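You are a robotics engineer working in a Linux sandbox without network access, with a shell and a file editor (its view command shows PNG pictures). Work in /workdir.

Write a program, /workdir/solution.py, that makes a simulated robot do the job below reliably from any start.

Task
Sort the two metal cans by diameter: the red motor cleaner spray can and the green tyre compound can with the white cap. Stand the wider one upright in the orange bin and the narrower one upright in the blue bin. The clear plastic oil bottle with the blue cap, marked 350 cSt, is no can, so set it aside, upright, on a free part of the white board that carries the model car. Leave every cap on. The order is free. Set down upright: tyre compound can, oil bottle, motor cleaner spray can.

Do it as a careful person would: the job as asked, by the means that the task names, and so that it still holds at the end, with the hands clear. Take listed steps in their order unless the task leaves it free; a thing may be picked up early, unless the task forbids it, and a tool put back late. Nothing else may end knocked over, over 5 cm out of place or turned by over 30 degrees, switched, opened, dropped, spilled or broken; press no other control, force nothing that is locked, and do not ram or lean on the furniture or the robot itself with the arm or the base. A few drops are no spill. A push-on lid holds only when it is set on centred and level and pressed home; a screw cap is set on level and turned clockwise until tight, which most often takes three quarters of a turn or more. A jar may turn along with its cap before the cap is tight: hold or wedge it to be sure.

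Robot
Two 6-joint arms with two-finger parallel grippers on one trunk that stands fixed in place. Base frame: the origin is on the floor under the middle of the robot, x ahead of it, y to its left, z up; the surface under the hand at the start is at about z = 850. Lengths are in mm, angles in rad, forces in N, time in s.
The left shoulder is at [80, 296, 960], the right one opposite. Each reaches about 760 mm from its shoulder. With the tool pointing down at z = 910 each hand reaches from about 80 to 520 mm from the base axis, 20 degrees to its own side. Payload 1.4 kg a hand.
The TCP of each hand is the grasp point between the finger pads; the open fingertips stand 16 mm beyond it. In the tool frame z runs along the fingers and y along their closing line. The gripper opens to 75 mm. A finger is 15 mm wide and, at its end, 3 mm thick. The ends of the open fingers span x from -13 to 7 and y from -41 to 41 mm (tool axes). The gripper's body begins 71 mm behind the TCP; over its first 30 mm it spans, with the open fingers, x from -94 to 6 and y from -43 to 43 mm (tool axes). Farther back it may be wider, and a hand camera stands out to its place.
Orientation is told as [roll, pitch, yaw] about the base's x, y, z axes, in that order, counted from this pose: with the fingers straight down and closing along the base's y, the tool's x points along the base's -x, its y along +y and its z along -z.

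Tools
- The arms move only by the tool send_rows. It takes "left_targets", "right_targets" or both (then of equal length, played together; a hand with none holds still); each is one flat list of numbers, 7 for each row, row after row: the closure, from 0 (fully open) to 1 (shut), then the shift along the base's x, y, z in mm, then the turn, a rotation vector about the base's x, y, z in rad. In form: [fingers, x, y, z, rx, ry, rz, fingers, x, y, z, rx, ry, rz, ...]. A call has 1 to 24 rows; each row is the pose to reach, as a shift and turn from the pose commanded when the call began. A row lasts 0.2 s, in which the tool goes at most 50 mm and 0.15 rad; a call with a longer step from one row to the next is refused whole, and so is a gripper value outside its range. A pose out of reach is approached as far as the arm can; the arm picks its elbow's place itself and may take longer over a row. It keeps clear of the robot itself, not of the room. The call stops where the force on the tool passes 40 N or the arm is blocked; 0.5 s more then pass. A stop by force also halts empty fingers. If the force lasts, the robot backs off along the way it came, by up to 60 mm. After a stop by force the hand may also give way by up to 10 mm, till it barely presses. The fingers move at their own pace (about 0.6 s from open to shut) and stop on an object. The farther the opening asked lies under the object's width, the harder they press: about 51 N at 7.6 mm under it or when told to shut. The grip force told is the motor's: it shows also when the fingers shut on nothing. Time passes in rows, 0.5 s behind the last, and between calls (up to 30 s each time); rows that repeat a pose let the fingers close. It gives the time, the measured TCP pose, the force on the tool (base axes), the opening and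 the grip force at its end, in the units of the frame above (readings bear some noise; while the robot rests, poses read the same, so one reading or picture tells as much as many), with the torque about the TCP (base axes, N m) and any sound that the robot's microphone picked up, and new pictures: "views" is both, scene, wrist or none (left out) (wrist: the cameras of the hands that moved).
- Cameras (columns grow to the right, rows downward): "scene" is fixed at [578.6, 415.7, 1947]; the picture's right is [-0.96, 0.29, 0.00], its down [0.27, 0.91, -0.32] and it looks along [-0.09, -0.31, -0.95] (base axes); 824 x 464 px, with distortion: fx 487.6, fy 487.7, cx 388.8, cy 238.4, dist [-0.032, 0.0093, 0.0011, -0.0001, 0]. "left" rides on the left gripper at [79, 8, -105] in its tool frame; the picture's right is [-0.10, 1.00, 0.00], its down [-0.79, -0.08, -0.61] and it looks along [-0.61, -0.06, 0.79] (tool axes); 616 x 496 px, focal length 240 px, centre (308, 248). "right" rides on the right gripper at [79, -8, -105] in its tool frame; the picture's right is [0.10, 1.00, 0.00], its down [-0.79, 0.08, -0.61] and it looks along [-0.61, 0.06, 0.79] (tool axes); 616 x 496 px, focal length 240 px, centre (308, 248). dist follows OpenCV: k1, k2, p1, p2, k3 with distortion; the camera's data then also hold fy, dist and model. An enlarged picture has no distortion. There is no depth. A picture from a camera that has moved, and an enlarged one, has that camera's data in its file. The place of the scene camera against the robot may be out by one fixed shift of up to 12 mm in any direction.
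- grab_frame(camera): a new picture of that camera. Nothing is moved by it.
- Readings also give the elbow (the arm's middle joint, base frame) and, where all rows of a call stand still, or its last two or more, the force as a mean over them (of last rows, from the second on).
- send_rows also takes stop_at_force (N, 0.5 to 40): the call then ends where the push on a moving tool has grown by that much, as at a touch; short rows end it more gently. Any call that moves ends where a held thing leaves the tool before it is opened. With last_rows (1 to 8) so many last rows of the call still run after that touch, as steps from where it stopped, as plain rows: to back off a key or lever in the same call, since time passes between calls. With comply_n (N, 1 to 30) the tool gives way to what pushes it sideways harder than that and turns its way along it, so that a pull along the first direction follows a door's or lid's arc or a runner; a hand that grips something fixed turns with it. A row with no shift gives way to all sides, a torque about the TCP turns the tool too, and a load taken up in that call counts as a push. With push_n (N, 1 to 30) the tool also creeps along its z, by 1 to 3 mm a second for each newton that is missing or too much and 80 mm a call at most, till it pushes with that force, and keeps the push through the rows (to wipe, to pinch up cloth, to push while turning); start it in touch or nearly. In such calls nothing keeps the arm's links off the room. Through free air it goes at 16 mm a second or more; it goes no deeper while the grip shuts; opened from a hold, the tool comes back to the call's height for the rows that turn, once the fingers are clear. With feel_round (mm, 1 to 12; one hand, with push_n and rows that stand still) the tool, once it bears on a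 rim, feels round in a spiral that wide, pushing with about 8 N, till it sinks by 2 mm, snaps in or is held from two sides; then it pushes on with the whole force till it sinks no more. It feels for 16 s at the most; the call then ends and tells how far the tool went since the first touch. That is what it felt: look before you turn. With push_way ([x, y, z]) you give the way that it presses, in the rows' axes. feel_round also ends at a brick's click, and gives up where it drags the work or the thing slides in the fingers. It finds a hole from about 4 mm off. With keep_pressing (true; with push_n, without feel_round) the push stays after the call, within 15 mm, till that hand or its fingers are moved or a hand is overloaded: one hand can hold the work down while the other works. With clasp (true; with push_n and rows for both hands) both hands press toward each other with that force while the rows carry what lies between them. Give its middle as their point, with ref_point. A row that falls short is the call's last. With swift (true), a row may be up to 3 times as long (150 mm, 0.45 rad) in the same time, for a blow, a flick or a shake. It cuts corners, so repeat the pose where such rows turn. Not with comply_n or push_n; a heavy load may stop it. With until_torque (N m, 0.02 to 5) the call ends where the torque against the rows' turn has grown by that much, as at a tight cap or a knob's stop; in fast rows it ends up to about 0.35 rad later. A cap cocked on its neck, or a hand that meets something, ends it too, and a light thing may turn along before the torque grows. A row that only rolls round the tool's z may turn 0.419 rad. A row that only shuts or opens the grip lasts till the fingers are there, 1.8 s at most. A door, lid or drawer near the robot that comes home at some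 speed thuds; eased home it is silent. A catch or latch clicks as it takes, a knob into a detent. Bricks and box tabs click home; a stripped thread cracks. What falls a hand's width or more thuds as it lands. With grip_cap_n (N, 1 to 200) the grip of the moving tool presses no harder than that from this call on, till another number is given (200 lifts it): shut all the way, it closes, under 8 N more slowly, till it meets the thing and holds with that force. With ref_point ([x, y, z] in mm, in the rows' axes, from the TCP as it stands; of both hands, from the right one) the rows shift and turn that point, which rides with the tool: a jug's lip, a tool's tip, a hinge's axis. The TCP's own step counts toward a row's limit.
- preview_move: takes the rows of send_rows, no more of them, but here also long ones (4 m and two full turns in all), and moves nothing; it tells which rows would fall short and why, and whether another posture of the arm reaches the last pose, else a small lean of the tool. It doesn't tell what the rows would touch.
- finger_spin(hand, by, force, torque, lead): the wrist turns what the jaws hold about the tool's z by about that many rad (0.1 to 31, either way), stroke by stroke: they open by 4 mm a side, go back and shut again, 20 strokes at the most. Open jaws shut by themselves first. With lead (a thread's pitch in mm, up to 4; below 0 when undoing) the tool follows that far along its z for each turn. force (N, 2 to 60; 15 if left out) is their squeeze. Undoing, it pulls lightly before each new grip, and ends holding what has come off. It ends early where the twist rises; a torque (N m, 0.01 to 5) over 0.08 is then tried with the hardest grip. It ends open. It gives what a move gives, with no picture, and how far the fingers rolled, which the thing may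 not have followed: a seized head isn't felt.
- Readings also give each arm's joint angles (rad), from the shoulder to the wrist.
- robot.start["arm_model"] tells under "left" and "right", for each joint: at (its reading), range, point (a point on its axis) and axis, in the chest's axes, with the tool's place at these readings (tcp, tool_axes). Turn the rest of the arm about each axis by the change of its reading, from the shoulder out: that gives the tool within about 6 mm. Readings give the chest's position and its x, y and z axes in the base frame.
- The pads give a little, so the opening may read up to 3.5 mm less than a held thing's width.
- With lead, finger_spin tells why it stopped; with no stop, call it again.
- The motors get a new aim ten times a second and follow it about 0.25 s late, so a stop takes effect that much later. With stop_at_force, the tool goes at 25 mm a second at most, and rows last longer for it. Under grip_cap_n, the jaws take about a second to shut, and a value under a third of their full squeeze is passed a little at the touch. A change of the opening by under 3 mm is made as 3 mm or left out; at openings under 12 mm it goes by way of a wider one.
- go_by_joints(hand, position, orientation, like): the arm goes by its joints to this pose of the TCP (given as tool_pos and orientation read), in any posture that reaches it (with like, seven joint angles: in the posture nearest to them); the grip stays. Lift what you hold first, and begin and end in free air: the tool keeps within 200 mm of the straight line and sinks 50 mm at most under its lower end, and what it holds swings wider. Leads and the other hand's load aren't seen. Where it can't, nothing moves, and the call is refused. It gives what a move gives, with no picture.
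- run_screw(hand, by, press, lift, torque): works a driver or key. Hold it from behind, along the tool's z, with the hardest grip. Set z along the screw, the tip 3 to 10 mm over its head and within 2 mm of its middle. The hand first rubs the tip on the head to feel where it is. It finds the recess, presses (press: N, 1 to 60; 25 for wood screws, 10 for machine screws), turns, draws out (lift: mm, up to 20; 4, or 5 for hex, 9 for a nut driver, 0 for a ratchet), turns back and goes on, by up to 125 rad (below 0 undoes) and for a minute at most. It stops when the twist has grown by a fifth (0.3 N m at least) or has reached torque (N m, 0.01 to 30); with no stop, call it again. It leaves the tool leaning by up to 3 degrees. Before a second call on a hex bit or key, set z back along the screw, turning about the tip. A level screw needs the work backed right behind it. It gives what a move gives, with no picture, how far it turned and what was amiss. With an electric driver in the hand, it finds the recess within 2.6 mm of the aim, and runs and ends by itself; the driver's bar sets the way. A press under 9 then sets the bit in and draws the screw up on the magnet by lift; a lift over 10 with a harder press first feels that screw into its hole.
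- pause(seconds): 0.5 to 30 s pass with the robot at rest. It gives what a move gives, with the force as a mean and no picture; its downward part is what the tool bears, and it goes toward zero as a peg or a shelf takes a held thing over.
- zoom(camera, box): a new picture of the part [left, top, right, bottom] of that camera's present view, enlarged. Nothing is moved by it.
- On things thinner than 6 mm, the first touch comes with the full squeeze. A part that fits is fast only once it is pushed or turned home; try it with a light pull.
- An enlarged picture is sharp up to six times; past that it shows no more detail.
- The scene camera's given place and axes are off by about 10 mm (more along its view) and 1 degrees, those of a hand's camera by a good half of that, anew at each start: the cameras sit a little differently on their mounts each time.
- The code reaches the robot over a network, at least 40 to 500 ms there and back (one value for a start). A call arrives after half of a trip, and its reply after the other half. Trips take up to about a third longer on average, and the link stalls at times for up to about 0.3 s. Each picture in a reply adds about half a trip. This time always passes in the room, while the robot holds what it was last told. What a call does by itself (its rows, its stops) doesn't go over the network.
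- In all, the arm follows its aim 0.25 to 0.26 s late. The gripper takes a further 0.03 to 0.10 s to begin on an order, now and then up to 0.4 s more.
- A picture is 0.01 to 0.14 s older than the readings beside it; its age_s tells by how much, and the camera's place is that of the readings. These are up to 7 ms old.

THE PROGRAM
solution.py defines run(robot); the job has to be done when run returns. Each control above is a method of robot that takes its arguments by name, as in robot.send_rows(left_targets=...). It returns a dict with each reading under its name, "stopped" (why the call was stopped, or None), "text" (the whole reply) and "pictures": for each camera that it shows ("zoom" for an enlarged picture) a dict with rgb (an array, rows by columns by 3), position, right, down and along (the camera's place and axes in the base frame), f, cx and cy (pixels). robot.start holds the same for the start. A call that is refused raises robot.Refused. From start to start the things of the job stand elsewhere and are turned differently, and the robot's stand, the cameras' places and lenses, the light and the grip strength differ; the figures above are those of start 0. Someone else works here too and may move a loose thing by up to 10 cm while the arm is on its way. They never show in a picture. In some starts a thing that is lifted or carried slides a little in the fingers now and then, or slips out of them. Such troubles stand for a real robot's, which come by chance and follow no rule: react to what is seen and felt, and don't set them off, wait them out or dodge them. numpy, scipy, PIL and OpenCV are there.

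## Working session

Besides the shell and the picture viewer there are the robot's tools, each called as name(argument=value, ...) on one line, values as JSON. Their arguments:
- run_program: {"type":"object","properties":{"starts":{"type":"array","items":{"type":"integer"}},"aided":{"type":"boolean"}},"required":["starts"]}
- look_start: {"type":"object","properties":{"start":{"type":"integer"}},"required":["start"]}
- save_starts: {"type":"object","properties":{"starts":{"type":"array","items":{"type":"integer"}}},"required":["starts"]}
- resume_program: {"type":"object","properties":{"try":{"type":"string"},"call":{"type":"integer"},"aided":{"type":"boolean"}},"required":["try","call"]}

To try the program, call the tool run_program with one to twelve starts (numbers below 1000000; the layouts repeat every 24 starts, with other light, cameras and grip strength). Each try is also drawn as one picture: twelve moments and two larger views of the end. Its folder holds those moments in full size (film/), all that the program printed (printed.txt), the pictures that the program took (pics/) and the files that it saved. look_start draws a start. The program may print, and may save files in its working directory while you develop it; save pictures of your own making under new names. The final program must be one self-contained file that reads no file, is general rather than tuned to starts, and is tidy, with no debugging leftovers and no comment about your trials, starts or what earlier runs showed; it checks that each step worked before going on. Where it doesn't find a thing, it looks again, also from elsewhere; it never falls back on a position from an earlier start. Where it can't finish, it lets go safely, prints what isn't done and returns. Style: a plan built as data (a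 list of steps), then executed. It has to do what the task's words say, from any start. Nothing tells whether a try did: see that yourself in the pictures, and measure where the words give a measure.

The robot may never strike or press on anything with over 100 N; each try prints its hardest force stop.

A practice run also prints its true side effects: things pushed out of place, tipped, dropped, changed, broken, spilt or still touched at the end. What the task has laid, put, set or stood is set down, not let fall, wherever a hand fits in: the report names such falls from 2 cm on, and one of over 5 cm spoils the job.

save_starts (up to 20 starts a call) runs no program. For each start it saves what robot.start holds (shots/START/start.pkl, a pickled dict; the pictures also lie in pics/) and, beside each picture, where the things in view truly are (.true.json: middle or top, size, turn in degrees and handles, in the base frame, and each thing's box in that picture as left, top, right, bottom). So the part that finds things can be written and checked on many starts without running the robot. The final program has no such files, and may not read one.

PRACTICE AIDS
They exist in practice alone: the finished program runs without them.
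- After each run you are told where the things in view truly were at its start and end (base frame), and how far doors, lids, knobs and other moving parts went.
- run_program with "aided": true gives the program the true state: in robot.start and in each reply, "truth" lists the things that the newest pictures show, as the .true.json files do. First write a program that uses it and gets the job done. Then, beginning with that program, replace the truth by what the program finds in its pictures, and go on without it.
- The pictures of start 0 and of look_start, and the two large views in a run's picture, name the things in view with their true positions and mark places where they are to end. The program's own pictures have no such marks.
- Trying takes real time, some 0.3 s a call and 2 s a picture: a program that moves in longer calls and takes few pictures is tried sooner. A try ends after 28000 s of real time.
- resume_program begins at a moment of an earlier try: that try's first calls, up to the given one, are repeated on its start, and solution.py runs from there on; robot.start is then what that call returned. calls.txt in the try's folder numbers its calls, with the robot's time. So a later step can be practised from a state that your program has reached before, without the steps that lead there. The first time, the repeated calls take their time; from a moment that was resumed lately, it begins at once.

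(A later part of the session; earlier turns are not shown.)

run_program(starts=[323,347,371,395,419,443,442,363,279,280,281,282], aided=false)

```text
start 323: the simulator could not run this start; take another

start 347: the simulator could not run this start; take another

start 371: the simulator could not run this start; take another

start 395: the simulator could not run this start; take another

start 419: the simulator could not run this start; take another

start 443: the simulator could not run this start; take another

start 442: the program ran to its end; ended at 239 s after 174 calls; force stops 0; side effects: none; picture: runs/046_start442/film.png
truly, at the start (base frame, mm): tyre compound can middle [527.0, -280.0, 897.0], turned -90.0 degrees; parts bin middle [373.0, -369.0, 875.0], turned 50.0 degrees; damper oil bottle middle [516.0, -65.0, 905.0], turned -161.0 degrees; set-up board middle [808.0, -100.0, 860.0], turned -90.0 degrees; motor cleaner can middle [513.0, 63.0, 939.0], turned -112.0 degrees; parts bin middle [355.0, 181.0, 875.0], turned 63.0 degrees; dauber cap middle [526.0, -280.0, 907.0], turned -90.0 degrees; measuring cup middle [380.0, -80.0, 879.0], turned -90.0 degrees; oil bottle cap middle [516.0, -65.0, 955.0], turned -161.0 degrees; spur gear middle [660.0, -404.0, 859.0], turned -90.0 degrees; parts tray middle [660.0, -430.0, 863.0], turned -90.0 degrees; wheel hub middle [649.0, -146.0, 904.0], turned to 0.0 degrees (shut 0.0, open 360.0); spur gear middle [660.0, -454.0, 859.0], turned -90.0 degrees; rear axle middle [649.0, -108.0, 904.0], turned to 0.0 degrees (shut 0.0, open 360.0); spray button middle [513.0, 63.0, 1037.0], slid to -0.0 (shut 0.0, open 3.0); battery pack middle [650.0, 320.0, 862.0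], turned -83.0 degrees
truly, at the end (base frame, mm): tyre compound can middle [377.0, -367.0, 899.0], turned -38.0 degrees; parts bin middle [374.0, -368.0, 875.0], turned 49.0 degrees; damper oil bottle middle [657.0, -201.0, 922.0], turned 177.0 degrees; set-up board middle [808.0, -100.0, 860.0], turned -90.0 degrees; motor cleaner can middle [359.0, 184.0, 943.0], turned -110.0 degrees; parts bin middle [358.0, 180.0, 875.0], turned 63.0 degrees; dauber cap middle [377.0, -367.0, 909.0], turned -38.0 degrees; spray button middle [359.0, 184.0, 1041.0], slid to -0.0 (shut 0.0, open 3.0)
truly, parts that move: wheel hub turns from 0 (shut) to 360 (open) degrees: 0 at the start, 0 to 0 on the way, 0 at the end; rear axle turns from 0 (shut) to 360 (open) degrees: 0 at the start, 0 to 0 on the way, 0 at the end; spray button slides from 0 (shut) to 3 (open) mm: -0 at the start, -0 to -0 on the way, -0 at the end; pinion gear turns from 0 (shut) to 360 (open) degrees: -0 at the start, -0 to -0 on the way, -0 at the end; lap timer reset key slides from 0 (shut) to 1 (open) mm: -0 at the start, -0 to -0 on the way, -0 at the end
Done: the tyre compound can (54 mm across) stands in its place, the blue bin.
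Done: the motor cleaner spray can (66 mm across) stands in its place, the orange bin.
Done: the oil bottle (37 mm across) stands in its place, the white board.

start 363: the program ran to its end; ended at 234 s after 172 calls; force stops 0; side effects: none; picture: runs/046_start363/film.png
truly, at the start (base frame, mm): tyre compound can middle [527.0, -380.0, 897.0], turned -89.0 degrees; parts bin middle [348.0, -495.0, 875.0], turned 113.0 degrees; damper oil bottle middle [367.0, -255.0, 905.0], turned -167.0 degrees; set-up board middle [808.0, -200.0, 860.0], turned -90.0 degrees; motor cleaner can middle [486.0, -125.0, 939.0], turned 168.0 degrees; parts bin middle [416.0, 99.0, 875.0], turned -34.0 degrees; battery pack middle [650.0, 220.0, 862.0], turned -83.0 degrees; lap timer reset key middle [658.0, 377.0, 866.0], slid to -0.0 (shut 0.0, open 1.0); lap timer start key middle [658.0, 403.0, 866.0], slid to -0.0 (shut 0.0, open 1.0); pocket lap timer middle [670.0, 390.0, 859.0], turned -90.0 degrees; battery pack middle [718.0, 175.0, 862.0], turned -86.0 degrees; dauber cap middle [526.0, -380.0, 907.0], turned -89.0 degrees; oil bottle cap middle [367.0, -255.0, 955.0], turned -167.0 degrees; kitchen scale tare button middle [704.0, 535.0, 869.0], slid to -0.0 (shut 0.0, open 2.0); tools drawer middle [481.0, -800.0, 652.0], slid to 0.0 (shut 0.0, open 380.0); battery pack middle [785.0, 170.0, 862.0], turned -93.0 degrees
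truly, at the end (base frame, mm): tyre compound can middle [355.0, -500.0, 899.0], turned -134.0 degrees; parts bin middle [351.0, -497.0, 875.0], turned 113.0 degrees; damper oil bottle middle [644.0, -76.0, 922.0], turned -154.0 degrees; set-up board middle [808.0, -200.0, 860.0], turned -90.0 degrees; motor cleaner can middle [418.0, 109.0, 943.0], turned -170.0 degrees; parts bin middle [420.0, 105.0, 875.0], turned -34.0 degrees; dauber cap middle [355.0, -500.0, 909.0], turned -134.0 degrees
truly, parts that move: lap timer reset key slides from 0 (shut) to 1 (open) mm: -0 at the start, -0 to -0 on the way, -0 at the end; lap timer start key slides from 0 (shut) to 1 (open) mm: -0 at the start, -0 to -0 on the way, -0 at the end; kitchen scale tare button slides from 0 (shut) to 2 (open) mm: -0 at the start, -0 to -0 on the way, -0 at the end; tools drawer slides from 0 (shut) to 380 (open) mm: 0 at the start, 0 to 0 on the way, 0 at the end; transmitter steering wheel turns from 0 (shut) to 35 (open) degrees: 0 at the start, 0 to 0 on the way, 0 at the end; spray button slides from 0 (shut) to 3 (open) mm: -0 at the start, -0 to -0 on the way, -0 at the end; wheel hub turns from 0 (shut) to 360 (open) degrees: 0 at the start, 0 to 0 on the way, 0 at the end; rear axle turns from 0 (shut) to 360 (open) degrees: 0 at the start, 0 to 0 on the way, 0 at the end
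Done: the tyre compound can (52 mm across) stands in its place, the blue bin.
Done: the motor cleaner spray can (67 mm across) stands in its place, the orange bin.
Done: the oil bottle (38 mm across) stands in its place, the white board.

start 279: the program ran to its end; ended at 440 s after 236 calls; force stops 0; side effects: none; picture: runs/046_start279/film.png
truly, at the start (base frame, mm): tyre compound can middle [527.0, -280.0, 897.0], turned -90.0 degrees; parts bin middle [360.0, -208.0, 875.0], turned 3.0 degrees; damper oil bottle middle [499.0, -213.0, 905.0], turned 81.0 degrees; set-up board middle [808.0, -100.0, 860.0], turned -90.0 degrees; motor cleaner can middle [516.0, -14.0, 939.0], turned 81.0 degrees; parts bin middle [339.0, 164.0, 875.0], turned 77.0 degrees; dauber cap middle [526.0, -280.0, 907.0], turned -90.0 degrees; oil bottle cap middle [499.0, -213.0, 955.0], turned 81.0 degrees; battery pack middle [650.0, 320.0, 862.0], turned -83.0 degrees; spur gear middle [660.0, -404.0, 859.0], turned -90.0 degrees; parts tray middle [660.0, -430.0, 863.0], turned -90.0 degrees; spur gear middle [660.0, -454.0, 859.0], turned -90.0 degrees; lap timer reset key middle [658.0, 477.0, 866.0], slid to -0.0 (shut 0.0, open 1.0); battery pack middle [718.0, 275.0, 862.0], turned -86.0 degrees; measuring cup middle [380.0, -80.0, 879.0], turned -90.0 degrees; lap timer start key middle [658.0, 503.0, 866.0], slid to -0.0 (shut 0.0, open 1.0)
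truly, at the end (base frame, mm): tyre compound can middle [372.0, -204.0, 899.0], turned -143.0 degrees; parts bin middle [364.0, -207.0, 875.0], turned 3.0 degrees; damper oil bottle middle [657.0, -197.0, 922.0], turned 41.0 degrees; set-up board middle [808.0, -100.0, 860.0], turned -90.0 degrees; motor cleaner can middle [338.0, 164.0, 943.0], turned 100.0 degrees; parts bin middle [339.0, 165.0, 875.0], turned 77.0 degrees; spray button middle [338.0, 164.0, 1041.0], slid to -0.0 (shut 0.0, open 3.0); dauber cap middle [372.0, -204.0, 909.0], turned -143.0 degrees
truly, parts that move: lap timer reset key slides from 0 (shut) to 1 (open) mm: -0 at the start, -0 to -0 on the way, -0 at the end; lap timer start key slides from 0 (shut) to 1 (open) mm: -0 at the start, -0 to -0 on the way, -0 at the end; spray button slides from 0 (shut) to 3 (open) mm: -0 at the start, -0 to -0 on the way, -0 at the end; wheel hub turns from 0 (shut) to 360 (open) degrees: 0 at the start, 0 to 0 on the way, 0 at the end; rear axle turns from 0 (shut) to 360 (open) degrees: 0 at the start, 0 to 0 on the way, 0 at the end; pinion gear turns from 0 (shut) to 360 (open) degrees: -0 at the start, -0 to -0 on the way, -0 at the end
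Setback: the oil bottle has slid too far in the fingers to be carried.
Done: the tyre compound can (53 mm across) stands in its place, the blue bin.
Done: the motor cleaner spray can (66 mm across) stands in its place, the orange bin.
Done: the oil bottle (39 mm across) stands in its place, the white board.

start 280: the program ran to its end; ended at 242 s after 173 calls; force stops 0; side effects: none; picture: runs/046_start280/film.png
truly, at the start (base frame, mm): tyre compound can middle [527.0, -280.0, 897.0], turned -90.0 degrees; parts bin middle [344.0, -276.0, 875.0], turned -49.0 degrees; damper oil bottle middle [413.0, -142.0, 905.0], turned 2.0 degrees; set-up board middle [808.0, -100.0, 860.0], turned -90.0 degrees; motor cleaner can middle [494.0, 2.0, 939.0], turned -169.0 degrees; parts bin middle [380.0, 142.0, 875.0], turned 154.0 degrees; battery pack middle [650.0, 320.0, 862.0], turned -83.0 degrees; lap timer reset key middle [658.0, 477.0, 866.0], slid to -0.0 (shut 0.0, open 1.0); battery pack middle [718.0, 275.0, 862.0], turned -86.0 degrees; lap timer start key middle [658.0, 503.0, 866.0], slid to -0.0 (shut 0.0, open 1.0); tools drawer middle [481.0, -700.0, 652.0], slid to 0.0 (shut 0.0, open 380.0); pocket lap timer middle [670.0, 490.0, 859.0], turned -90.0 degrees; spray button middle [494.0, 2.0, 1037.0], slid to -0.0 (shut 0.0, open 3.0); cleaning swab middle [715.0, 152.0, 855.0], turned -22.0 degrees; measuring cup middle [380.0, -80.0, 879.0], turned -90.0 degrees; battery pack middle [785.0, 270.0, 862.0], turned -93.0 degrees
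truly, at the end (base frame, mm): tyre compound can middle [347.0, -278.0, 899.0], turned -124.0 degrees; parts bin middle [346.0, -276.0, 875.0], turned -49.0 degrees; damper oil bottle middle [656.0, -203.0, 922.0], turned 48.0 degrees; set-up board middle [808.0, -100.0, 860.0], turned -90.0 degrees; motor cleaner can middle [393.0, 136.0, 943.0], turned -157.0 degrees; parts bin middle [389.0, 137.0, 875.0], turned 153.0 degrees; dauber cap middle [347.0, -278.0, 909.0], turned -124.0 degrees
truly, parts that move: lap timer reset key slides from 0 (shut) to 1 (open) mm: -0 at the start, -0 to -0 on the way, -0 at the end; lap timer start key slides from 0 (shut) to 1 (open) mm: -0 at the start, -0 to -0 on the way, -0 at the end; tools drawer slides from 0 (shut) to 380 (open) mm: 0 at the start, 0 to 0 on the way, 0 at the end; spray button slides from 0 (shut) to 3 (open) mm: -0 at the start, -0 to -0 on the way, -0 at the end; wheel hub turns from 0 (shut) to 360 (open) degrees: 0 at the start, 0 to 0 on the way, 0 at the end; rear axle turns from 0 (shut) to 360 (open) degrees: 0 at the start, 0 to 0 on the way, 0 at the end; pinion gear turns from 0 (shut) to 360 (open) degrees: -0 at the start, -0 to -0 on the way, -0 at the end
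Done: the tyre compound can (54 mm across) stands in its place, the blue bin.
Done: the motor cleaner spray can (66 mm across) stands in its place, the orange bin.
Done: the oil bottle (37 mm across) stands in its place, the white board.

start 281: the program ran to its end; ended at 286 s after 175 calls; force stops 0; side effects: none; picture: runs/046_start281/film.png
truly, at the start (base frame, mm): tyre compound can middle [527.0, -80.0, 897.0], turned -90.0 degrees; parts bin middle [338.0, -171.0, 875.0], turned -89.0 degrees; damper oil bottle middle [530.0, 116.0, 905.0], turned -114.0 degrees; set-up board middle [808.0, 100.0, 860.0], turned -90.0 degrees; motor cleaner can middle [517.0, 254.0, 939.0], turned 78.0 degrees; parts bin middle [376.0, 320.0, 875.0], turned -27.0 degrees; spray button middle [517.0, 254.0, 1037.0], slid to -0.0 (shut 0.0, open 3.0); dauber cap middle [526.0, -80.0, 907.0], turned -90.0 degrees; spur gear middle [660.0, -254.0, 859.0], turned -90.0 degrees; dusting brush middle [638.0, -394.0, 858.0], turned -20.0 degrees; parts tray middle [660.0, -230.0, 863.0], turned -90.0 degrees; spur gear middle [660.0, -204.0, 859.0], turned -90.0 degrees; measuring cup middle [380.0, 120.0, 879.0], turned -90.0 degrees; battery pack middle [650.0, 520.0, 862.0], turned -83.0 degrees; oil bottle cap middle [530.0, 116.0, 955.0], turned -114.0 degrees; battery pack middle [718.0, 475.0, 862.0], turned -86.0 degrees
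truly, at the end (base frame, mm): tyre compound can middle [339.0, -170.0, 899.0], turned -44.0 degrees; parts bin middle [338.0, -171.0, 875.0], turned -89.0 degrees; damper oil bottle middle [659.0, 205.0, 922.0], turned -96.0 degrees; set-up board middle [808.0, 100.0, 860.0], turned -90.0 degrees; motor cleaner can middle [384.0, 320.0, 943.0], turned 88.0 degrees; parts bin middle [380.0, 320.0, 875.0], turned -27.0 degrees; spray button middle [384.0, 320.0, 1041.0], slid to -0.0 (shut 0.0, open 3.0); dauber cap middle [339.0, -170.0, 909.0], turned -44.0 degrees
truly, parts that move: spray button slides from 0 (shut) to 3 (open) mm: -0 at the start, -0 to -0 on the way, -0 at the end; wheel hub turns from 0 (shut) to 360 (open) degrees: 0 at the start, 0 to 0 on the way, 0 at the end; pinion gear turns from 0 (shut) to 360 (open) degrees: -0 at the start, -0 to -0 on the way, -0 at the end; rear axle turns from 0 (shut) to 360 (open) degrees: 0 at the start, 0 to 0 on the way, 0 at the end
Done: the tyre compound can (54 mm across) stands in its place, the blue bin.
Done: the motor cleaner spray can (66 mm across) stands in its place, the orange bin.
Done: the oil bottle (38 mm across) stands in its place, the white board.

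start 282: the program ran to its end; ended at 295 s after 167 calls; force stops 0; side effects: none; picture: runs/046_start282/film.png
truly, at the start (base frame, mm): tyre compound can middle [527.0, -280.0, 897.0], turned -90.0 degrees; parts bin middle [354.0, -274.0, 875.0], turned -144.0 degrees; damper oil bottle middle [523.0, -82.0, 905.0], turned -57.0 degrees; set-up board middle [808.0, -100.0, 860.0], turned -90.0 degrees; motor cleaner can middle [516.0, 82.0, 939.0], turned -5.0 degrees; parts bin middle [325.0, 180.0, 875.0], turned 175.0 degrees; dauber cap middle [526.0, -280.0, 907.0], turned -90.0 degrees; battery pack middle [650.0, 320.0, 862.0], turned -83.0 degrees; spur gear middle [660.0, -404.0, 859.0], turned -90.0 degrees; parts tray middle [660.0, -430.0, 863.0], turned -90.0 degrees; spur gear middle [660.0, -454.0, 859.0], turned -90.0 degrees; spray button middle [516.0, 82.0, 1037.0], slid to -0.0 (shut 0.0, open 3.0); battery pack middle [718.0, 275.0, 862.0], turned -86.0 degrees; measuring cup middle [380.0, -80.0, 879.0], turned -90.0 degrees; dusting brush middle [638.0, -594.0, 858.0], turned -20.0 degrees; pocket lap timer middle [670.0, 490.0, 859.0], turned -90.0 degrees
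truly, at the end (base frame, mm): tyre compound can middle [362.0, -272.0, 899.0], turned -68.0 degrees; parts bin middle [358.0, -274.0, 875.0], turned -144.0 degrees; damper oil bottle middle [653.0, -204.0, 922.0], turned -46.0 degrees; set-up board middle [808.0, -100.0, 860.0], turned -90.0 degrees; motor cleaner can middle [332.0, 177.0, 943.0], turned -7.0 degrees; parts bin middle [329.0, 178.0, 875.0], turned 175.0 degrees; dauber cap middle [362.0, -272.0, 909.0], turned -68.0 degrees; spray button middle [332.0, 177.0, 1041.0], slid to -0.0 (shut 0.0, open 3.0)
truly, parts that move: spray button slides from 0 (shut) to 3 (open) mm: -0 at the start, -0 to -0 on the way, -0 at the end; wheel hub turns from 0 (shut) to 360 (open) degrees: 0 at the start, 0 to 0 on the way, 0 at the end; rear axle turns from 0 (shut) to 360 (open) degrees: 0 at the start, 0 to 0 on the way, 0 at the end; pinion gear turns from 0 (shut) to 360 (open) degrees: -0 at the start, -0 to -0 on the way, -0 at the end
Done: the tyre compound can (52 mm across) stands in its place, the blue bin.
Done: the motor cleaner spray can (67 mm across) stands in its place, the orange bin.
Done: the oil bottle (39 mm across) stands in its place, the white board.
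```

run_program(starts=[283,284,285,286,287,288,289,290,292,293,294,295], aided=false)

```text
start 283: the program ran to its end; ended at 202 s after 172 calls; force stops 0; side effects: none; picture: runs/047_start283/film.png
truly, at the start (base frame, mm): tyre compound can middle [527.0, 20.0, 897.0], turned -90.0 degrees; parts bin middle [389.0, -107.0, 875.0], turned 18.0 degrees; damper oil bottle middle [444.0, 153.0, 905.0], turned 167.0 degrees; set-up board middle [808.0, 200.0, 860.0], turned -90.0 degrees; motor cleaner can middle [489.0, 325.0, 939.0], turned 103.0 degrees; parts bin middle [387.0, 471.0, 875.0], turned 107.0 degrees; measuring cup middle [380.0, 220.0, 879.0], turned -90.0 degrees; oil bottle cap middle [444.0, 153.0, 955.0], turned 167.0 degrees; spray button middle [489.0, 325.0, 1037.0], slid to -0.0 (shut 0.0, open 3.0); dusting brush middle [638.0, -294.0, 858.0], turned -20.0 degrees; tools drawer middle [481.0, -400.0, 652.0], slid to 0.0 (shut 0.0, open 380.0); spur gear middle [660.0, -154.0, 859.0], turned -90.0 degrees; parts tray middle [660.0, -130.0, 863.0], turned -90.0 degrees; spur gear middle [660.0, -104.0, 859.0], turned -90.0 degrees; dauber cap middle [526.0, 20.0, 907.0], turned -90.0 degrees; rear axle middle [649.0, 192.0, 904.0], turned to 0.0 degrees (shut 0.0, open 360.0)
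truly, at the end (base frame, mm): tyre compound can middle [400.0, -101.0, 899.0], turned -68.0 degrees; parts bin middle [393.0, -105.0, 875.0], turned 19.0 degrees; damper oil bottle middle [657.0, 305.0, 922.0], turned -169.0 degrees; set-up board middle [808.0, 200.0, 860.0], turned -90.0 degrees; motor cleaner can middle [393.0, 474.0, 943.0], turned 126.0 degrees; parts bin middle [390.0, 473.0, 875.0], turned 107.0 degrees; spray button middle [393.0, 474.0, 1041.0], slid to -0.0 (shut 0.0, open 3.0); measuring cup middle [380.0, 220.0, 879.0], turned -90.0 degrees
truly, parts that move: spray button slides from 0 (shut) to 3 (open) mm: -0 at the start, -0 to -0 on the way, -0 at the end; tools drawer slides from 0 (shut) to 380 (open) mm: 0 at the start, 0 to 0 on the way, 0 at the end; rear axle turns from 0 (shut) to 360 (open) degrees: 0 at the start, 0 to 0 on the way, 0 at the end; wheel hub turns from 0 (shut) to 360 (open) degrees: 0 at the start, 0 to 0 on the way, 0 at the end; pinion gear turns from 0 (shut) to 360 (open) degrees: -0 at the start, -0 to -0 on the way, -0 at the end; lap timer reset key slides from 0 (shut) to 1 (open) mm: -0 at the start, -0 to -0 on the way, -0 at the end
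Done: the tyre compound can (54 mm across) stands in its place, the blue bin.
Done: the motor cleaner spray can (66 mm across) stands in its place, the orange bin.
Done: the oil bottle (38 mm across) stands in its place, the white board.

start 284: the program ran to its end; ended at 226 s after 174 calls; force stops 0; side effects: none; picture: runs/047_start284/film.png
truly, at the start (base frame, mm): tyre compound can middle [527.0, -80.0, 897.0], turned -90.0 degrees; parts bin middle [346.0, -185.0, 875.0], turned 56.0 degrees; damper oil bottle middle [448.0, 87.0, 905.0], turned 171.0 degrees; set-up board middle [808.0, 100.0, 860.0], turned -90.0 degrees; motor cleaner can middle [521.0, 262.0, 941.0], turned 90.0 degrees; parts bin middle [369.0, 292.0, 875.0], turned 66.0 degrees; measuring cup middle [380.0, 120.0, 879.0], turned -90.0 degrees; oil bottle cap middle [448.0, 87.0, 955.0], turned 171.0 degrees; spray button middle [516.0, 262.0, 1038.0], slid to -0.0 (shut 0.0, open 3.0); rear axle middle [649.0, 92.0, 904.0], turned to 0.0 degrees (shut 0.0, open 360.0); dauber cap middle [526.0, -80.0, 907.0], turned -90.0 degrees; wheel hub middle [649.0, 54.0, 904.0], turned to 0.0 degrees (shut 0.0, open 360.0); tools drawer middle [481.0, -500.0, 652.0], slid to 0.0 (shut 0.0, open 380.0); dusting brush middle [638.0, -394.0, 858.0], turned -20.0 degrees; spur gear middle [660.0, -254.0, 859.0], turned -90.0 degrees; parts tray middle [660.0, -230.0, 863.0], turned -90.0 degrees
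truly, at the end (base frame, mm): tyre compound can middle [354.0, -180.0, 899.0], turned -65.0 degrees; parts bin middle [351.0, -183.0, 875.0], turned 56.0 degrees; damper oil bottle middle [651.0, 200.0, 922.0], turned -177.0 degrees; set-up board middle [808.0, 100.0, 860.0], turned -90.0 degrees; motor cleaner can middle [376.0, 294.0, 943.0], turned 74.0 degrees; parts bin middle [372.0, 292.0, 875.0], turned 66.0 degrees; spray button middle [376.0, 294.0, 1041.0], slid to -0.0 (shut 0.0, open 3.0)
truly, parts that move: spray button slides from 0 (shut) to 3 (open) mm: -0 at the start, -0 to -0 on the way, -0 at the end; rear axle turns from 0 (shut) to 360 (open) degrees: 0 at the start, 0 to 0 on the way, 0 at the end; wheel hub turns from 0 (shut) to 360 (open) degrees: 0 at the start, 0 to 0 on the way, 0 at the end; tools drawer slides from 0 (shut) to 380 (open) mm: 0 at the start, 0 to 0 on the way, 0 at the end; pinion gear turns from 0 (shut) to 360 (open) degrees: -0 at the start, -0 to -0 on the way, -0 at the end
Done: the tyre compound can (52 mm across) stands in its place, the blue bin.
Done: the motor cleaner spray can (66 mm across) stands in its place, the orange bin.
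Done: the oil bottle (37 mm across) stands in its place, the white board.

start 285: the program ran to its end; ended at 222 s after 177 calls; force stops 0; side effects: none; picture: runs/047_start285/film.png
truly, at the start (base frame, mm): tyre compound can middle [527.0, -280.0, 897.0], turned -90.0 degrees; parts bin middle [409.0, -250.0, 875.0], turned 93.0 degrees; damper oil bottle middle [451.0, -107.0, 905.0], turned -41.0 degrees; set-up board middle [808.0, -100.0, 860.0], turned -90.0 degrees; motor cleaner can middle [515.0, 40.0, 939.0], turned -90.0 degrees; parts bin middle [380.0, 156.0, 875.0], turned 154.0 degrees; battery pack middle [650.0, 320.0, 862.0], turned -83.0 degrees; spray button middle [515.0, 40.0, 1037.0], slid to -0.0 (shut 0.0, open 3.0); battery pack middle [718.0, 275.0, 862.0], turned -86.0 degrees; tools drawer middle [481.0, -700.0, 652.0], slid to 0.0 (shut 0.0, open 380.0); cleaning swab middle [715.0, 152.0, 855.0], turned -22.0 degrees; dusting brush middle [638.0, -594.0, 858.0], turned -20.0 degrees; dauber cap middle [526.0, -280.0, 907.0], turned -90.0 degrees; measuring cup middle [380.0, -80.0, 879.0], turned -90.0 degrees; spur gear middle [660.0, -454.0, 859.0], turned -90.0 degrees; parts tray middle [660.0, -430.0, 863.0], turned -90.0 degrees
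truly, at the end (base frame, mm): tyre compound can middle [410.0, -246.0, 899.0], turned 2.0 degrees; parts bin middle [409.0, -250.0, 875.0], turned 93.0 degrees; damper oil bottle middle [654.0, -200.0, 922.0], turned -18.0 degrees; set-up board middle [808.0, -100.0, 860.0], turned -90.0 degrees; motor cleaner can middle [387.0, 154.0, 943.0], turned -78.0 degrees; parts bin middle [383.0, 155.0, 875.0], turned 154.0 degrees; dauber cap middle [410.0, -246.0, 909.0], turned 2.0 degrees; spray button middle [387.0, 154.0, 1041.0], slid to -0.0 (shut 0.0, open 3.0)
truly, parts that move: spray button slides from 0 (shut) to 3 (open) mm: -0 at the start, -0 to -0 on the way, -0 at the end; tools drawer slides from 0 (shut) to 380 (open) mm: 0 at the start, 0 to 0 on the way, 0 at the end; wheel hub turns from 0 (shut) to 360 (open) degrees: 0 at the start, 0 to 0 on the way, 0 at the end; rear axle turns from 0 (shut) to 360 (open) degrees: 0 at the start, 0 to 0 on the way, 0 at the end; pinion gear turns from 0 (shut) to 360 (open) degrees: -0 at the start, -0 to -0 on the way, -0 at the end
Done: the tyre compound can (52 mm across) stands in its place, the blue bin.
Done: the motor cleaner spray can (66 mm across) stands in its place, the orange bin.
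Done: the oil bottle (38 mm across) stands in its place, the white board.

start 286: the program ran to its end; ended at 282 s after 175 calls; force stops 0; side effects: none; picture: runs/047_start286/film.png
truly, at the start (base frame, mm): tyre compound can middle [527.0, -80.0, 897.0], turned -90.0 degrees; parts bin middle [349.0, -70.0, 875.0], turned 53.0 degrees; damper oil bottle middle [510.0, 207.0, 905.0], turned -47.0 degrees; set-up board middle [808.0, 100.0, 860.0], turned -90.0 degrees; motor cleaner can middle [514.0, 288.0, 939.0], turned 85.0 degrees; parts bin middle [376.0, 267.0, 875.0], turned -48.0 degrees; spray button middle [514.0, 288.0, 1037.0], slid to -0.0 (shut 0.0, open 3.0); oil bottle cap middle [510.0, 207.0, 955.0], turned -47.0 degrees; dauber cap middle [526.0, -80.0, 907.0], turned -90.0 degrees; spur gear middle [660.0, -254.0, 859.0], turned -90.0 degrees; dusting brush middle [638.0, -394.0, 858.0], turned -20.0 degrees; parts tray middle [660.0, -230.0, 863.0], turned -90.0 degrees; spur gear middle [660.0, -204.0, 859.0], turned -90.0 degrees; measuring cup middle [380.0, 120.0, 879.0], turned -90.0 degrees; lap timer reset key middle [658.0, 677.0, 866.0], slid to -0.0 (shut 0.0, open 1.0); sponge middle [750.0, -500.0, 869.0]
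truly, at the end (base frame, mm): tyre compound can middle [356.0, -62.0, 899.0], turned -82.0 degrees; parts bin middle [354.0, -66.0, 875.0], turned 53.0 degrees; damper oil bottle middle [660.0, 199.0, 922.0], turned 14.0 degrees; set-up board middle [808.0, 100.0, 860.0], turned -90.0 degrees; motor cleaner can middle [385.0, 263.0, 943.0], turned 50.0 degrees; parts bin middle [383.0, 265.0, 875.0], turned -49.0 degrees; spray button middle [385.0, 263.0, 1041.0], slid to -0.0 (shut 0.0, open 3.0)
truly, parts that move: spray button slides from 0 (shut) to 3 (open) mm: -0 at the start, -0 to -0 on the way, -0 at the end; lap timer reset key slides from 0 (shut) to 1 (open) mm: -0 at the start, -0 to -0 on the way, -0 at the end; wheel hub turns from 0 (shut) to 360 (open) degrees: 0 at the start, 0 to 0 on the way, 0 at the end; pinion gear turns from 0 (shut) to 360 (open) degrees: -0 at the start, -0 to -0 on the way, -0 at the end; rear axle turns from 0 (shut) to 360 (open) degrees: 0 at the start, 0 to 0 on the way, 0 at the end
Done: the tyre compound can (52 mm across) stands in its place, the blue bin.
Done: the motor cleaner spray can (67 mm across) stands in its place, the orange bin.
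Done: the oil bottle (38 mm across) stands in its place, the white board.

start 287: the program ran to its end; ended at 233 s after 177 calls; force stops 0; side effects: none; picture: runs/047_start287/film.png
truly, at the start (base frame, mm): tyre compound can middle [527.0, -80.0, 897.0], turned -90.0 degrees; parts bin middle [422.0, -130.0, 875.0], turned -174.0 degrees; damper oil bottle middle [470.0, -18.0, 905.0], turned 5.0 degrees; set-up board middle [808.0, 100.0, 860.0], turned -90.0 degrees; motor cleaner can middle [515.0, 240.0, 939.0], turned -90.0 degrees; parts bin middle [353.0, 246.0, 875.0], turned 75.0 degrees; measuring cup middle [380.0, 120.0, 879.0], turned -90.0 degrees; dauber cap middle [526.0, -80.0, 907.0], turned -90.0 degrees; spray button middle [515.0, 240.0, 1037.0], slid to -0.0 (shut 0.0, open 3.0); spur gear middle [660.0, -254.0, 859.0], turned -90.0 degrees; dusting brush middle [638.0, -394.0, 858.0], turned -20.0 degrees; parts tray middle [660.0, -230.0, 863.0], turned -90.0 degrees; spur gear middle [660.0, -204.0, 859.0], turned -90.0 degrees; oil bottle cap middle [470.0, -18.0, 955.0], turned 5.0 degrees; rear axle middle [649.0, 92.0, 904.0], turned to 0.0 degrees (shut 0.0, open 360.0); sponge middle [750.0, -500.0, 869.0]
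truly, at the end (base frame, mm): tyre compound can middle [430.0, -127.0, 899.0], turned -102.0 degrees; parts bin middle [427.0, -128.0, 875.0], turned -174.0 degrees; damper oil bottle middle [650.0, 198.0, 922.0], turned 62.0 degrees; set-up board middle [808.0, 100.0, 860.0], turned -90.0 degrees; motor cleaner can middle [363.0, 244.0, 943.0], turned -89.0 degrees; parts bin middle [361.0, 243.0, 875.0], turned 74.0 degrees; spray button middle [363.0, 244.0, 1041.0], slid to -0.0 (shut 0.0, open 3.0)
truly, parts that move: spray button slides from 0 (shut) to 3 (open) mm: -0 at the start, -0 to -0 on the way, -0 at the end; rear axle turns from 0 (shut) to 360 (open) degrees: 0 at the start, 0 to 0 on the way, 0 at the end; wheel hub turns from 0 (shut) to 360 (open) degrees: 0 at the start, 0 to 0 on the way, 0 at the end; pinion gear turns from 0 (shut) to 360 (open) degrees: -0 at the start, -0 to -0 on the way, -0 at the end
Done: the tyre compound can (54 mm across) stands in its place, the blue bin.
Done: the motor cleaner spray can (66 mm across) stands in its place, the orange bin.
Done: the oil bottle (38 mm across) stands in its place, the white board.

start 288: the program ran to its end; ended at 208 s after 170 calls; force stops 0; side effects: none; picture: runs/047_start288/film.png
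truly, at the start (base frame, mm): tyre compound can middle [527.0, -30.0, 897.0], turned -90.0 degrees; parts bin middle [376.0, -71.0, 875.0], turned 170.0 degrees; damper oil bottle middle [482.0, 118.0, 905.0], turned -22.0 degrees; set-up board middle [808.0, 150.0, 860.0], turned -90.0 degrees; motor cleaner can middle [436.0, 276.0, 939.0], turned 75.0 degrees; parts bin middle [412.0, 442.0, 875.0], turned 19.0 degrees; measuring cup middle [380.0, 170.0, 879.0], turned -90.0 degrees; spray button middle [436.0, 276.0, 1037.0], slid to -0.0 (shut 0.0, open 3.0); oil bottle cap middle [482.0, 118.0, 955.0], turned -22.0 degrees; dusting brush middle [638.0, -344.0, 858.0], turned -20.0 degrees; spur gear middle [660.0, -204.0, 859.0], turned -90.0 degrees; parts tray middle [660.0, -180.0, 863.0], turned -90.0 degrees; tools drawer middle [481.0, -450.0, 652.0], slid to 0.0 (shut 0.0, open 380.0); dauber cap middle [526.0, -30.0, 907.0], turned -90.0 degrees; spur gear middle [660.0, -154.0, 859.0], turned -90.0 degrees; rear axle middle [649.0, 142.0, 904.0], turned to 0.0 degrees (shut 0.0, open 360.0)
truly, at the end (base frame, mm): tyre compound can middle [383.0, -79.0, 899.0], turned -66.0 degrees; parts bin middle [379.0, -74.0, 875.0], turned 170.0 degrees; damper oil bottle middle [662.0, 254.0, 922.0], turned -32.0 degrees; set-up board middle [808.0, 150.0, 860.0], turned -90.0 degrees; motor cleaner can middle [420.0, 443.0, 943.0], turned 96.0 degrees; parts bin middle [416.0, 444.0, 875.0], turned 19.0 degrees; spray button middle [420.0, 443.0, 1041.0], slid to -0.0 (shut 0.0, open 3.0)
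truly, parts that move: spray button slides from 0 (shut) to 3 (open) mm: -0 at the start, -0 to -0 on the way, -0 at the end; tools drawer slides from 0 (shut) to 380 (open) mm: 0 at the start, 0 to 0 on the way, 0 at the end; rear axle turns from 0 (shut) to 360 (open) degrees: 0 at the start, 0 to 0 on the way, 0 at the end; wheel hub turns from 0 (shut) to 360 (open) degrees: 0 at the start, 0 to 0 on the way, 0 at the end; pinion gear turns from 0 (shut) to 360 (open) degrees: -0 at the start, -0 to -0 on the way, -0 at the end; lap timer reset key slides from 0 (shut) to 1 (open) mm: -0 at the start, -0 to -0 on the way, -0 at the end
Done: the tyre compound can (53 mm across) stands in its place, the blue bin.
Done: the motor cleaner spray can (66 mm across) stands in its place, the orange bin.
Done: the oil bottle (38 mm across) stands in its place, the white board.

start 289: the program ran to its end; ended at 222 s after 175 calls; force stops 0; side effects: none; picture: runs/047_start289/film.png
truly, at the start (base frame, mm): tyre compound can middle [527.0, -30.0, 897.0], turned -90.0 degrees; parts bin middle [376.0, -67.0, 875.0], turned 18.0 degrees; damper oil bottle middle [516.0, 64.0, 905.0], turned -11.0 degrees; set-up board middle [808.0, 150.0, 860.0], turned -90.0 degrees; motor cleaner can middle [499.0, 293.0, 939.0], turned 123.0 degrees; parts bin middle [441.0, 436.0, 875.0], turned 74.0 degrees; measuring cup middle [380.0, 170.0, 879.0], turned -90.0 degrees; dusting brush middle [638.0, -344.0, 858.0], turned -20.0 degrees; spur gear middle [660.0, -204.0, 859.0], turned -90.0 degrees; parts tray middle [660.0, -180.0, 863.0], turned -90.0 degrees; tools drawer middle [481.0, -450.0, 652.0], slid to 0.0 (shut 0.0, open 380.0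); dauber cap middle [526.0, -30.0, 907.0], turned -90.0 degrees; spur gear middle [660.0, -154.0, 859.0], turned -90.0 degrees; oil bottle cap middle [516.0, 64.0, 955.0], turned -11.0 degrees; rear axle middle [649.0, 142.0, 904.0], turned to 0.0 degrees (shut 0.0, open 360.0); sponge middle [750.0, -450.0, 869.0]
truly, at the end (base frame, mm): tyre compound can middle [385.0, -61.0, 899.0], turned -82.0 degrees; parts bin middle [381.0, -63.0, 875.0], turned 18.0 degrees; damper oil bottle middle [662.0, 254.0, 922.0], turned -16.0 degrees; set-up board middle [808.0, 150.0, 860.0], turned -90.0 degrees; motor cleaner can middle [446.0, 435.0, 943.0], turned 145.0 degrees; parts bin middle [445.0, 437.0, 875.0], turned 74.0 degrees
truly, parts that move: tools drawer slides from 0 (shut) to 380 (open) mm: 0 at the start, 0 to 0 on the way, 0 at the end; rear axle turns from 0 (shut) to 360 (open) degrees: 0 at the start, 0 to 0 on the way, 0 at the end; tyres drawer slides from 0 (shut) to 380 (open) mm: 0 at the start, 0 to 0 on the way, 0 at the end; wheel hub turns from 0 (shut) to 360 (open) degrees: 0 at the start, 0 to 0 on the way, 0 at the end; spray button slides from 0 (shut) to 3 (open) mm: -0 at the start, -0 to -0 on the way, -0 at the end; pinion gear turns from 0 (shut) to 360 (open) degrees: -0 at the start, -0 to -0 on the way, -0 at the end; lap timer reset key slides from 0 (shut) to 1 (open) mm: -0 at the start, -0 to -0 on the way, -0 at the end
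Done: the tyre compound can (53 mm across) stands in its place, the blue bin.
Done: the motor cleaner spray can (67 mm across) stands in its place, the orange bin.
Done: the oil bottle (38 mm across) stands in its place, the white board.

start 290: the program ran to its end; ended at 210 s after 175 calls; force stops 0; side effects: none; picture: runs/047_start290/film.png
truly, at the start (base frame, mm): tyre compound can middle [527.0, -80.0, 897.0], turned -90.0 degrees; parts bin middle [345.0, -77.0, 875.0], turned 155.0 degrees; damper oil bottle middle [527.0, 60.0, 905.0], turned 129.0 degrees; set-up board middle [808.0, 100.0, 860.0], turned -90.0 degrees; motor cleaner can middle [516.0, 145.0, 939.0], turned 8.0 degrees; parts bin middle [350.0, 278.0, 875.0], turned 164.0 degrees; measuring cup middle [380.0, 120.0, 879.0], turned -90.0 degrees; spray button middle [516.0, 145.0, 1037.0], slid to -0.0 (shut 0.0, open 3.0); cleaning swab middle [715.0, 352.0, 855.0], turned -22.0 degrees; oil bottle cap middle [527.0, 60.0, 955.0], turned 129.0 degrees; dauber cap middle [526.0, -80.0, 907.0], turned -90.0 degrees; rear axle middle [649.0, 92.0, 904.0], turned to 0.0 degrees (shut 0.0, open 360.0); spur gear middle [660.0, -254.0, 859.0], turned -90.0 degrees; battery pack middle [650.0, 520.0, 862.0], turned -83.0 degrees; dusting brush middle [638.0, -394.0, 858.0], turned -20.0 degrees; parts tray middle [660.0, -230.0, 863.0], turned -90.0 degrees
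truly, at the end (base frame, mm): tyre compound can middle [349.0, -77.0, 899.0], turned -122.0 degrees; parts bin middle [346.0, -77.0, 875.0], turned 155.0 degrees; damper oil bottle middle [642.0, 204.0, 922.0], turned 85.0 degrees; set-up board middle [808.0, 100.0, 860.0], turned -90.0 degrees; motor cleaner can middle [359.0, 277.0, 943.0], turned 31.0 degrees; parts bin middle [356.0, 277.0, 875.0], turned 164.0 degrees; spray button middle [359.0, 277.0, 1041.0], slid to -0.0 (shut 0.0, open 3.0)
truly, parts that move: spray button slides from 0 (shut) to 3 (open) mm: -0 at the start, -0 to -0 on the way, -0 at the end; rear axle turns from 0 (shut) to 360 (open) degrees: 0 at the start, 0 to 0 on the way, 0 at the end; wheel hub turns from 0 (shut) to 360 (open) degrees: 0 at the start, 0 to 0 on the way, 0 at the end; pinion gear turns from 0 (shut) to 360 (open) degrees: -0 at the start, -0 to -0 on the way, -0 at the end
Done: the tyre compound can (53 mm across) stands in its place, the blue bin.
Done: the motor cleaner spray can (66 mm across) stands in its place, the orange bin.
Done: the oil bottle (37 mm across) stands in its place, the white board.

start 292: the program ran to its end; ended at 398 s after 330 calls; force stops 0; side effects: none; picture: runs/047_start292/film.png
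truly, at the start (base frame, mm): tyre compound can middle [527.0, 20.0, 897.0], turned -90.0 degrees; parts bin middle [378.0, -91.0, 875.0], turned -142.0 degrees; damper oil bottle middle [376.0, 143.0, 905.0], turned -95.0 degrees; set-up board middle [808.0, 200.0, 860.0], turned -90.0 degrees; motor cleaner can middle [484.0, 251.0, 939.0], turned -6.0 degrees; parts bin middle [447.0, 466.0, 875.0], turned -80.0 degrees; measuring cup middle [380.0, 220.0, 879.0], turned -90.0 degrees; oil bottle cap middle [376.0, 143.0, 955.0], turned -95.0 degrees; dusting brush middle [638.0, -294.0, 858.0], turned -20.0 degrees; tools drawer middle [481.0, -400.0, 652.0], slid to 0.0 (shut 0.0, open 380.0); spur gear middle [660.0, -154.0, 859.0], turned -90.0 degrees; parts tray middle [660.0, -130.0, 863.0], turned -90.0 degrees; spur gear middle [660.0, -104.0, 859.0], turned -90.0 degrees; dauber cap middle [526.0, 20.0, 907.0], turned -90.0 degrees; rear axle middle [649.0, 192.0, 904.0], turned to 0.0 degrees (shut 0.0, open 360.0); sponge middle [750.0, -400.0, 869.0]
truly, at the end (base frame, mm): tyre compound can middle [382.0, -86.0, 899.0], turned 145.0 degrees; parts bin middle [382.0, -89.0, 875.0], turned -142.0 degrees; damper oil bottle middle [648.0, 86.0, 922.0], turned -27.0 degrees; set-up board middle [808.0, 200.0, 860.0], turned -90.0 degrees; motor cleaner can middle [454.0, 468.0, 943.0], turned 26.0 degrees; parts bin middle [452.0, 468.0, 875.0], turned -80.0 degrees
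truly, parts that move: tools drawer slides from 0 (shut) to 380 (open) mm: 0 at the start, 0 to 0 on the way, 0 at the end; rear axle turns from 0 (shut) to 360 (open) degrees: 0 at the start, 0 to 0 on the way, 0 at the end; tyres drawer slides from 0 (shut) to 380 (open) mm: 0 at the start, 0 to 0 on the way, 0 at the end; spray button slides from 0 (shut) to 3 (open) mm: -0 at the start, -0 to -0 on the way, -0 at the end; wheel hub turns from 0 (shut) to 360 (open) degrees: 0 at the start, 0 to 0 on the way, 0 at the end; pinion gear turns from 0 (shut) to 360 (open) degrees: -0 at the start, -0 to -0 on the way, -0 at the end
Setback: the tyre compound can slipped out of the hand.
Done: the tyre compound can (53 mm across) stands in its place, the blue bin.
Done: the motor cleaner spray can (66 mm across) stands in its place, the orange bin.
Done: the oil bottle (37 mm across) stands in its place, the white board.

start 293: the program ran to its end; ended at 226 s after 174 calls; force stops 0; side effects: none; picture: runs/047_start293/film.png
truly, at the start (base frame, mm): tyre compound can middle [527.0, -80.0, 897.0], turned -90.0 degrees; parts bin middle [331.0, -144.0, 875.0], turned 178.0 degrees; damper oil bottle middle [374.0, 35.0, 905.0], turned -119.0 degrees; set-up board middle [808.0, 100.0, 860.0], turned -90.0 degrees; motor cleaner can middle [517.0, 278.0, 939.0], turned -54.0 degrees; parts bin middle [374.0, 279.0, 875.0], turned 38.0 degrees; spray button middle [517.0, 278.0, 1037.0], slid to -0.0 (shut 0.0, open 3.0); dauber cap middle [526.0, -80.0, 907.0], turned -90.0 degrees; spur gear middle [660.0, -254.0, 859.0], turned -90.0 degrees; dusting brush middle [638.0, -394.0, 858.0], turned -20.0 degrees; parts tray middle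 [660.0, -230.0, 863.0], turned -90.0 degrees; spur gear middle [660.0, -204.0, 859.0], turned -90.0 degrees; measuring cup middle [380.0, 120.0, 879.0], turned -90.0 degrees; battery pack middle [650.0, 520.0, 862.0], turned -83.0 degrees; battery pack middle [718.0, 475.0, 862.0], turned -86.0 degrees; oil bottle cap middle [374.0, 35.0, 955.0], turned -119.0 degrees
truly, at the end (base frame, mm): tyre compound can middle [337.0, -142.0, 899.0], turned -98.0 degrees; parts bin middle [334.0, -142.0, 875.0], turned 178.0 degrees; damper oil bottle middle [645.0, 204.0, 922.0], turned -112.0 degrees; set-up board middle [808.0, 100.0, 860.0], turned -90.0 degrees; motor cleaner can middle [381.0, 279.0, 943.0], turned -50.0 degrees; parts bin middle [378.0, 279.0, 875.0], turned 37.0 degrees; spray button middle [381.0, 279.0, 1041.0], slid to -0.0 (shut 0.0, open 3.0)
truly, parts that move: spray button slides from 0 (shut) to 3 (open) mm: -0 at the start, -0 to -0 on the way, -0 at the end; wheel hub turns from 0 (shut) to 360 (open) degrees: 0 at the start, 0 to 0 on the way, 0 at the end; pinion gear turns from 0 (shut) to 360 (open) degrees: -0 at the start, -0 to -0 on the way, -0 at the end; rear axle turns from 0 (shut) to 360 (open) degrees: 0 at the start, 0 to 0 on the way, 0 at the end
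Done: the tyre compound can (54 mm across) stands in its place, the blue bin.
Done: the motor cleaner spray can (66 mm across) stands in its place, the orange bin.
Done: the oil bottle (38 mm across) stands in its place, the white board.

start 294: the program ran to its end; ended at 197 s after 174 calls; force stops 0; side effects: none; picture: runs/047_start294/film.png
truly, at the start (base frame, mm): tyre compound can middle [527.0, -280.0, 897.0], turned -90.0 degrees; parts bin middle [439.0, -390.0, 875.0], turned 83.0 degrees; damper oil bottle middle [455.0, -100.0, 905.0], turned -41.0 degrees; set-up board middle [808.0, -100.0, 860.0], turned -90.0 degrees; motor cleaner can middle [487.0, 151.0, 939.0], turned 8.0 degrees; parts bin middle [350.0, 173.0, 875.0], turned 174.0 degrees; dauber cap middle [526.0, -280.0, 907.0], turned -90.0 degrees; spray button middle [487.0, 151.0, 1037.0], slid to -0.0 (shut 0.0, open 3.0); measuring cup middle [380.0, -80.0, 879.0], turned -90.0 degrees; battery pack middle [650.0, 320.0, 862.0], turned -83.0 degrees; oil bottle cap middle [455.0, -100.0, 955.0], turned -41.0 degrees; lap timer reset key middle [658.0, 477.0, 866.0], slid to -0.0 (shut 0.0, open 1.0); battery pack middle [718.0, 275.0, 862.0], turned -86.0 degrees; lap timer start key middle [658.0, 503.0, 866.0], slid to -0.0 (shut 0.0, open 1.0); pocket lap timer middle [670.0, 490.0, 859.0], turned -90.0 degrees; cleaning swab middle [715.0, 152.0, 855.0], turned -22.0 degrees
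truly, at the end (base frame, mm): tyre compound can middle [440.0, -392.0, 899.0], turned -180.0 degrees; parts bin middle [439.0, -390.0, 875.0], turned 83.0 degrees; damper oil bottle middle [650.0, -199.0, 922.0], turned -40.0 degrees; set-up board middle [808.0, -100.0, 860.0], turned -90.0 degrees; motor cleaner can middle [357.0, 170.0, 943.0], turned 10.0 degrees; parts bin middle [354.0, 172.0, 875.0], turned 173.0 degrees; dauber cap middle [440.0, -392.0, 909.0], turned -180.0 degrees; spray button middle [357.0, 170.0, 1041.0], slid to -0.0 (shut 0.0, open 3.0)
truly, parts that move: spray button slides from 0 (shut) to 3 (open) mm: -0 at the start, -0 to -0 on the way, -0 at the end; lap timer reset key slides from 0 (shut) to 1 (open) mm: -0 at the start, -0 to -0 on the way, -0 at the end; lap timer start key slides from 0 (shut) to 1 (open) mm: -0 at the start, -0 to -0 on the way, -0 at the end; wheel hub turns from 0 (shut) to 360 (open) degrees: 0 at the start, 0 to 0 on the way, 0 at the end; rear axle turns from 0 (shut) to 360 (open) degrees: 0 at the start, 0 to 0 on the way, 0 at the end; pinion gear turns from 0 (shut) to 360 (open) degrees: -0 at the start, -0 to -0 on the way, -0 at the end
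Done: the tyre compound can (54 mm across) stands in its place, the blue bin.
Done: the motor cleaner spray can (66 mm across) stands in its place, the orange bin.
Done: the oil bottle (37 mm across) stands in its place, the white board.

start 295: the program ran to its end; ended at 258 s after 212 calls; force stops 0; side effects: none; picture: runs/047_start295/film.png
truly, at the start (base frame, mm): tyre compound can middle [527.0, -30.0, 897.0], turned -90.0 degrees; parts bin middle [403.0, 45.0, 875.0], turned 6.0 degrees; damper oil bottle middle [533.0, 66.0, 905.0], turned -8.0 degrees; set-up board middle [808.0, 150.0, 860.0], turned -90.0 degrees; motor cleaner can middle [519.0, 275.0, 941.0], turned -1.0 degrees; parts bin middle [481.0, 386.0, 877.0], turned -102.0 degrees; measuring cup middle [380.0, 170.0, 879.0], turned -90.0 degrees; dusting brush middle [638.0, -344.0, 858.0], turned -20.0 degrees; spray button middle [515.0, 275.0, 1038.0], slid to -0.0 (shut 0.0, open 3.0); spur gear middle [660.0, -204.0, 859.0], turned -90.0 degrees; tools drawer middle [481.0, -450.0, 652.0], slid to 0.0 (shut 0.0, open 380.0); parts tray middle [660.0, -180.0, 863.0], turned -90.0 degrees; spur gear middle [660.0, -154.0, 859.0], turned -90.0 degrees; dauber cap middle [526.0, -30.0, 907.0], turned -90.0 degrees; oil bottle cap middle [531.0, 66.0, 956.0], turned -8.0 degrees; rear axle middle [649.0, 142.0, 904.0], turned to 0.0 degrees (shut 0.0, open 360.0)
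truly, at the end (base frame, mm): tyre compound can middle [408.0, 50.0, 899.0], turned -112.0 degrees; parts bin middle [407.0, 48.0, 875.0], turned 6.0 degrees; damper oil bottle middle [653.0, 251.0, 922.0], turned 35.0 degrees; set-up board middle [808.0, 150.0, 860.0], turned -90.0 degrees; motor cleaner can middle [486.0, 388.0, 945.0], turned 49.0 degrees; parts bin middle [481.0, 386.0, 877.0], turned -102.0 degrees; spray button middle [484.0, 388.0, 1043.0], slid to -0.0 (shut 0.0, open 3.0)
truly, parts that move: spray button slides from 0 (shut) to 3 (open) mm: -0 at the start, -0 to -0 on the way, -0 at the end; tools drawer slides from 0 (shut) to 380 (open) mm: 0 at the start, 0 to 0 on the way, 0 at the end; rear axle turns from 0 (shut) to 360 (open) degrees: 0 at the start, 0 to 0 on the way, 0 at the end; wheel hub turns from 0 (shut) to 360 (open) degrees: 0 at the start, 0 to 0 on the way, 0 at the end; pinion gear turns from 0 (shut) to 360 (open) degrees: -0 at the start, -0 to -0 on the way, -0 at the end
Setback: the motor cleaner spray can slipped out of the hand.
Done: the tyre compound can (53 mm across) stands in its place, the blue bin.
Done: the motor cleaner spray can (68 mm across) stands in its place, the orange bin.
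Done: the oil bottle (39 mm across) stands in its place, the white board.
```

```bash
cd /workdir && cat ends.py && python3 ends.py 047 && cp /tmp/ends.png /tmp/ends047.png && python3 ends.py 046 && cp /tmp/ends.png /tmp/ends046.png; cmp solution.py final_v3.py && echo same
```

```text
import sys,glob,cv2,numpy as np,os
rows=[]
for d in sorted(glob.glob('runs/%s_start*'%sys.argv[1]),key=lambda d:int(d.split('start')[1])):
    fs=sorted(glob.glob(d+'/pics/*.png'),key=lambda f:int(os.path.basename(f).split('_')[0]))
    last=max(i for i,f in enumerate(fs) if 'scene' in os.path.basename(f) and 'zoom' not in f)
    z=fs[last+2:last+5]
    ims=[cv2.resize(cv2.imread(f),(150,150),interpolation=cv2.INTER_AREA) for f in z]
    im=np.hstack(ims); cv2.putText(im,d.split('start')[1],(3,16),0,0.55,(0,0,255),2); rows.append(np.pad(im,((0,4),(0,8),(0,0))))
while len(rows)%3: rows.append(0*rows[0])
cv2.imwrite('/tmp/ends.png',np.vstack([np.hstack(rows[i:i+3]) for i in range(0,len(rows),3)]))
same
```

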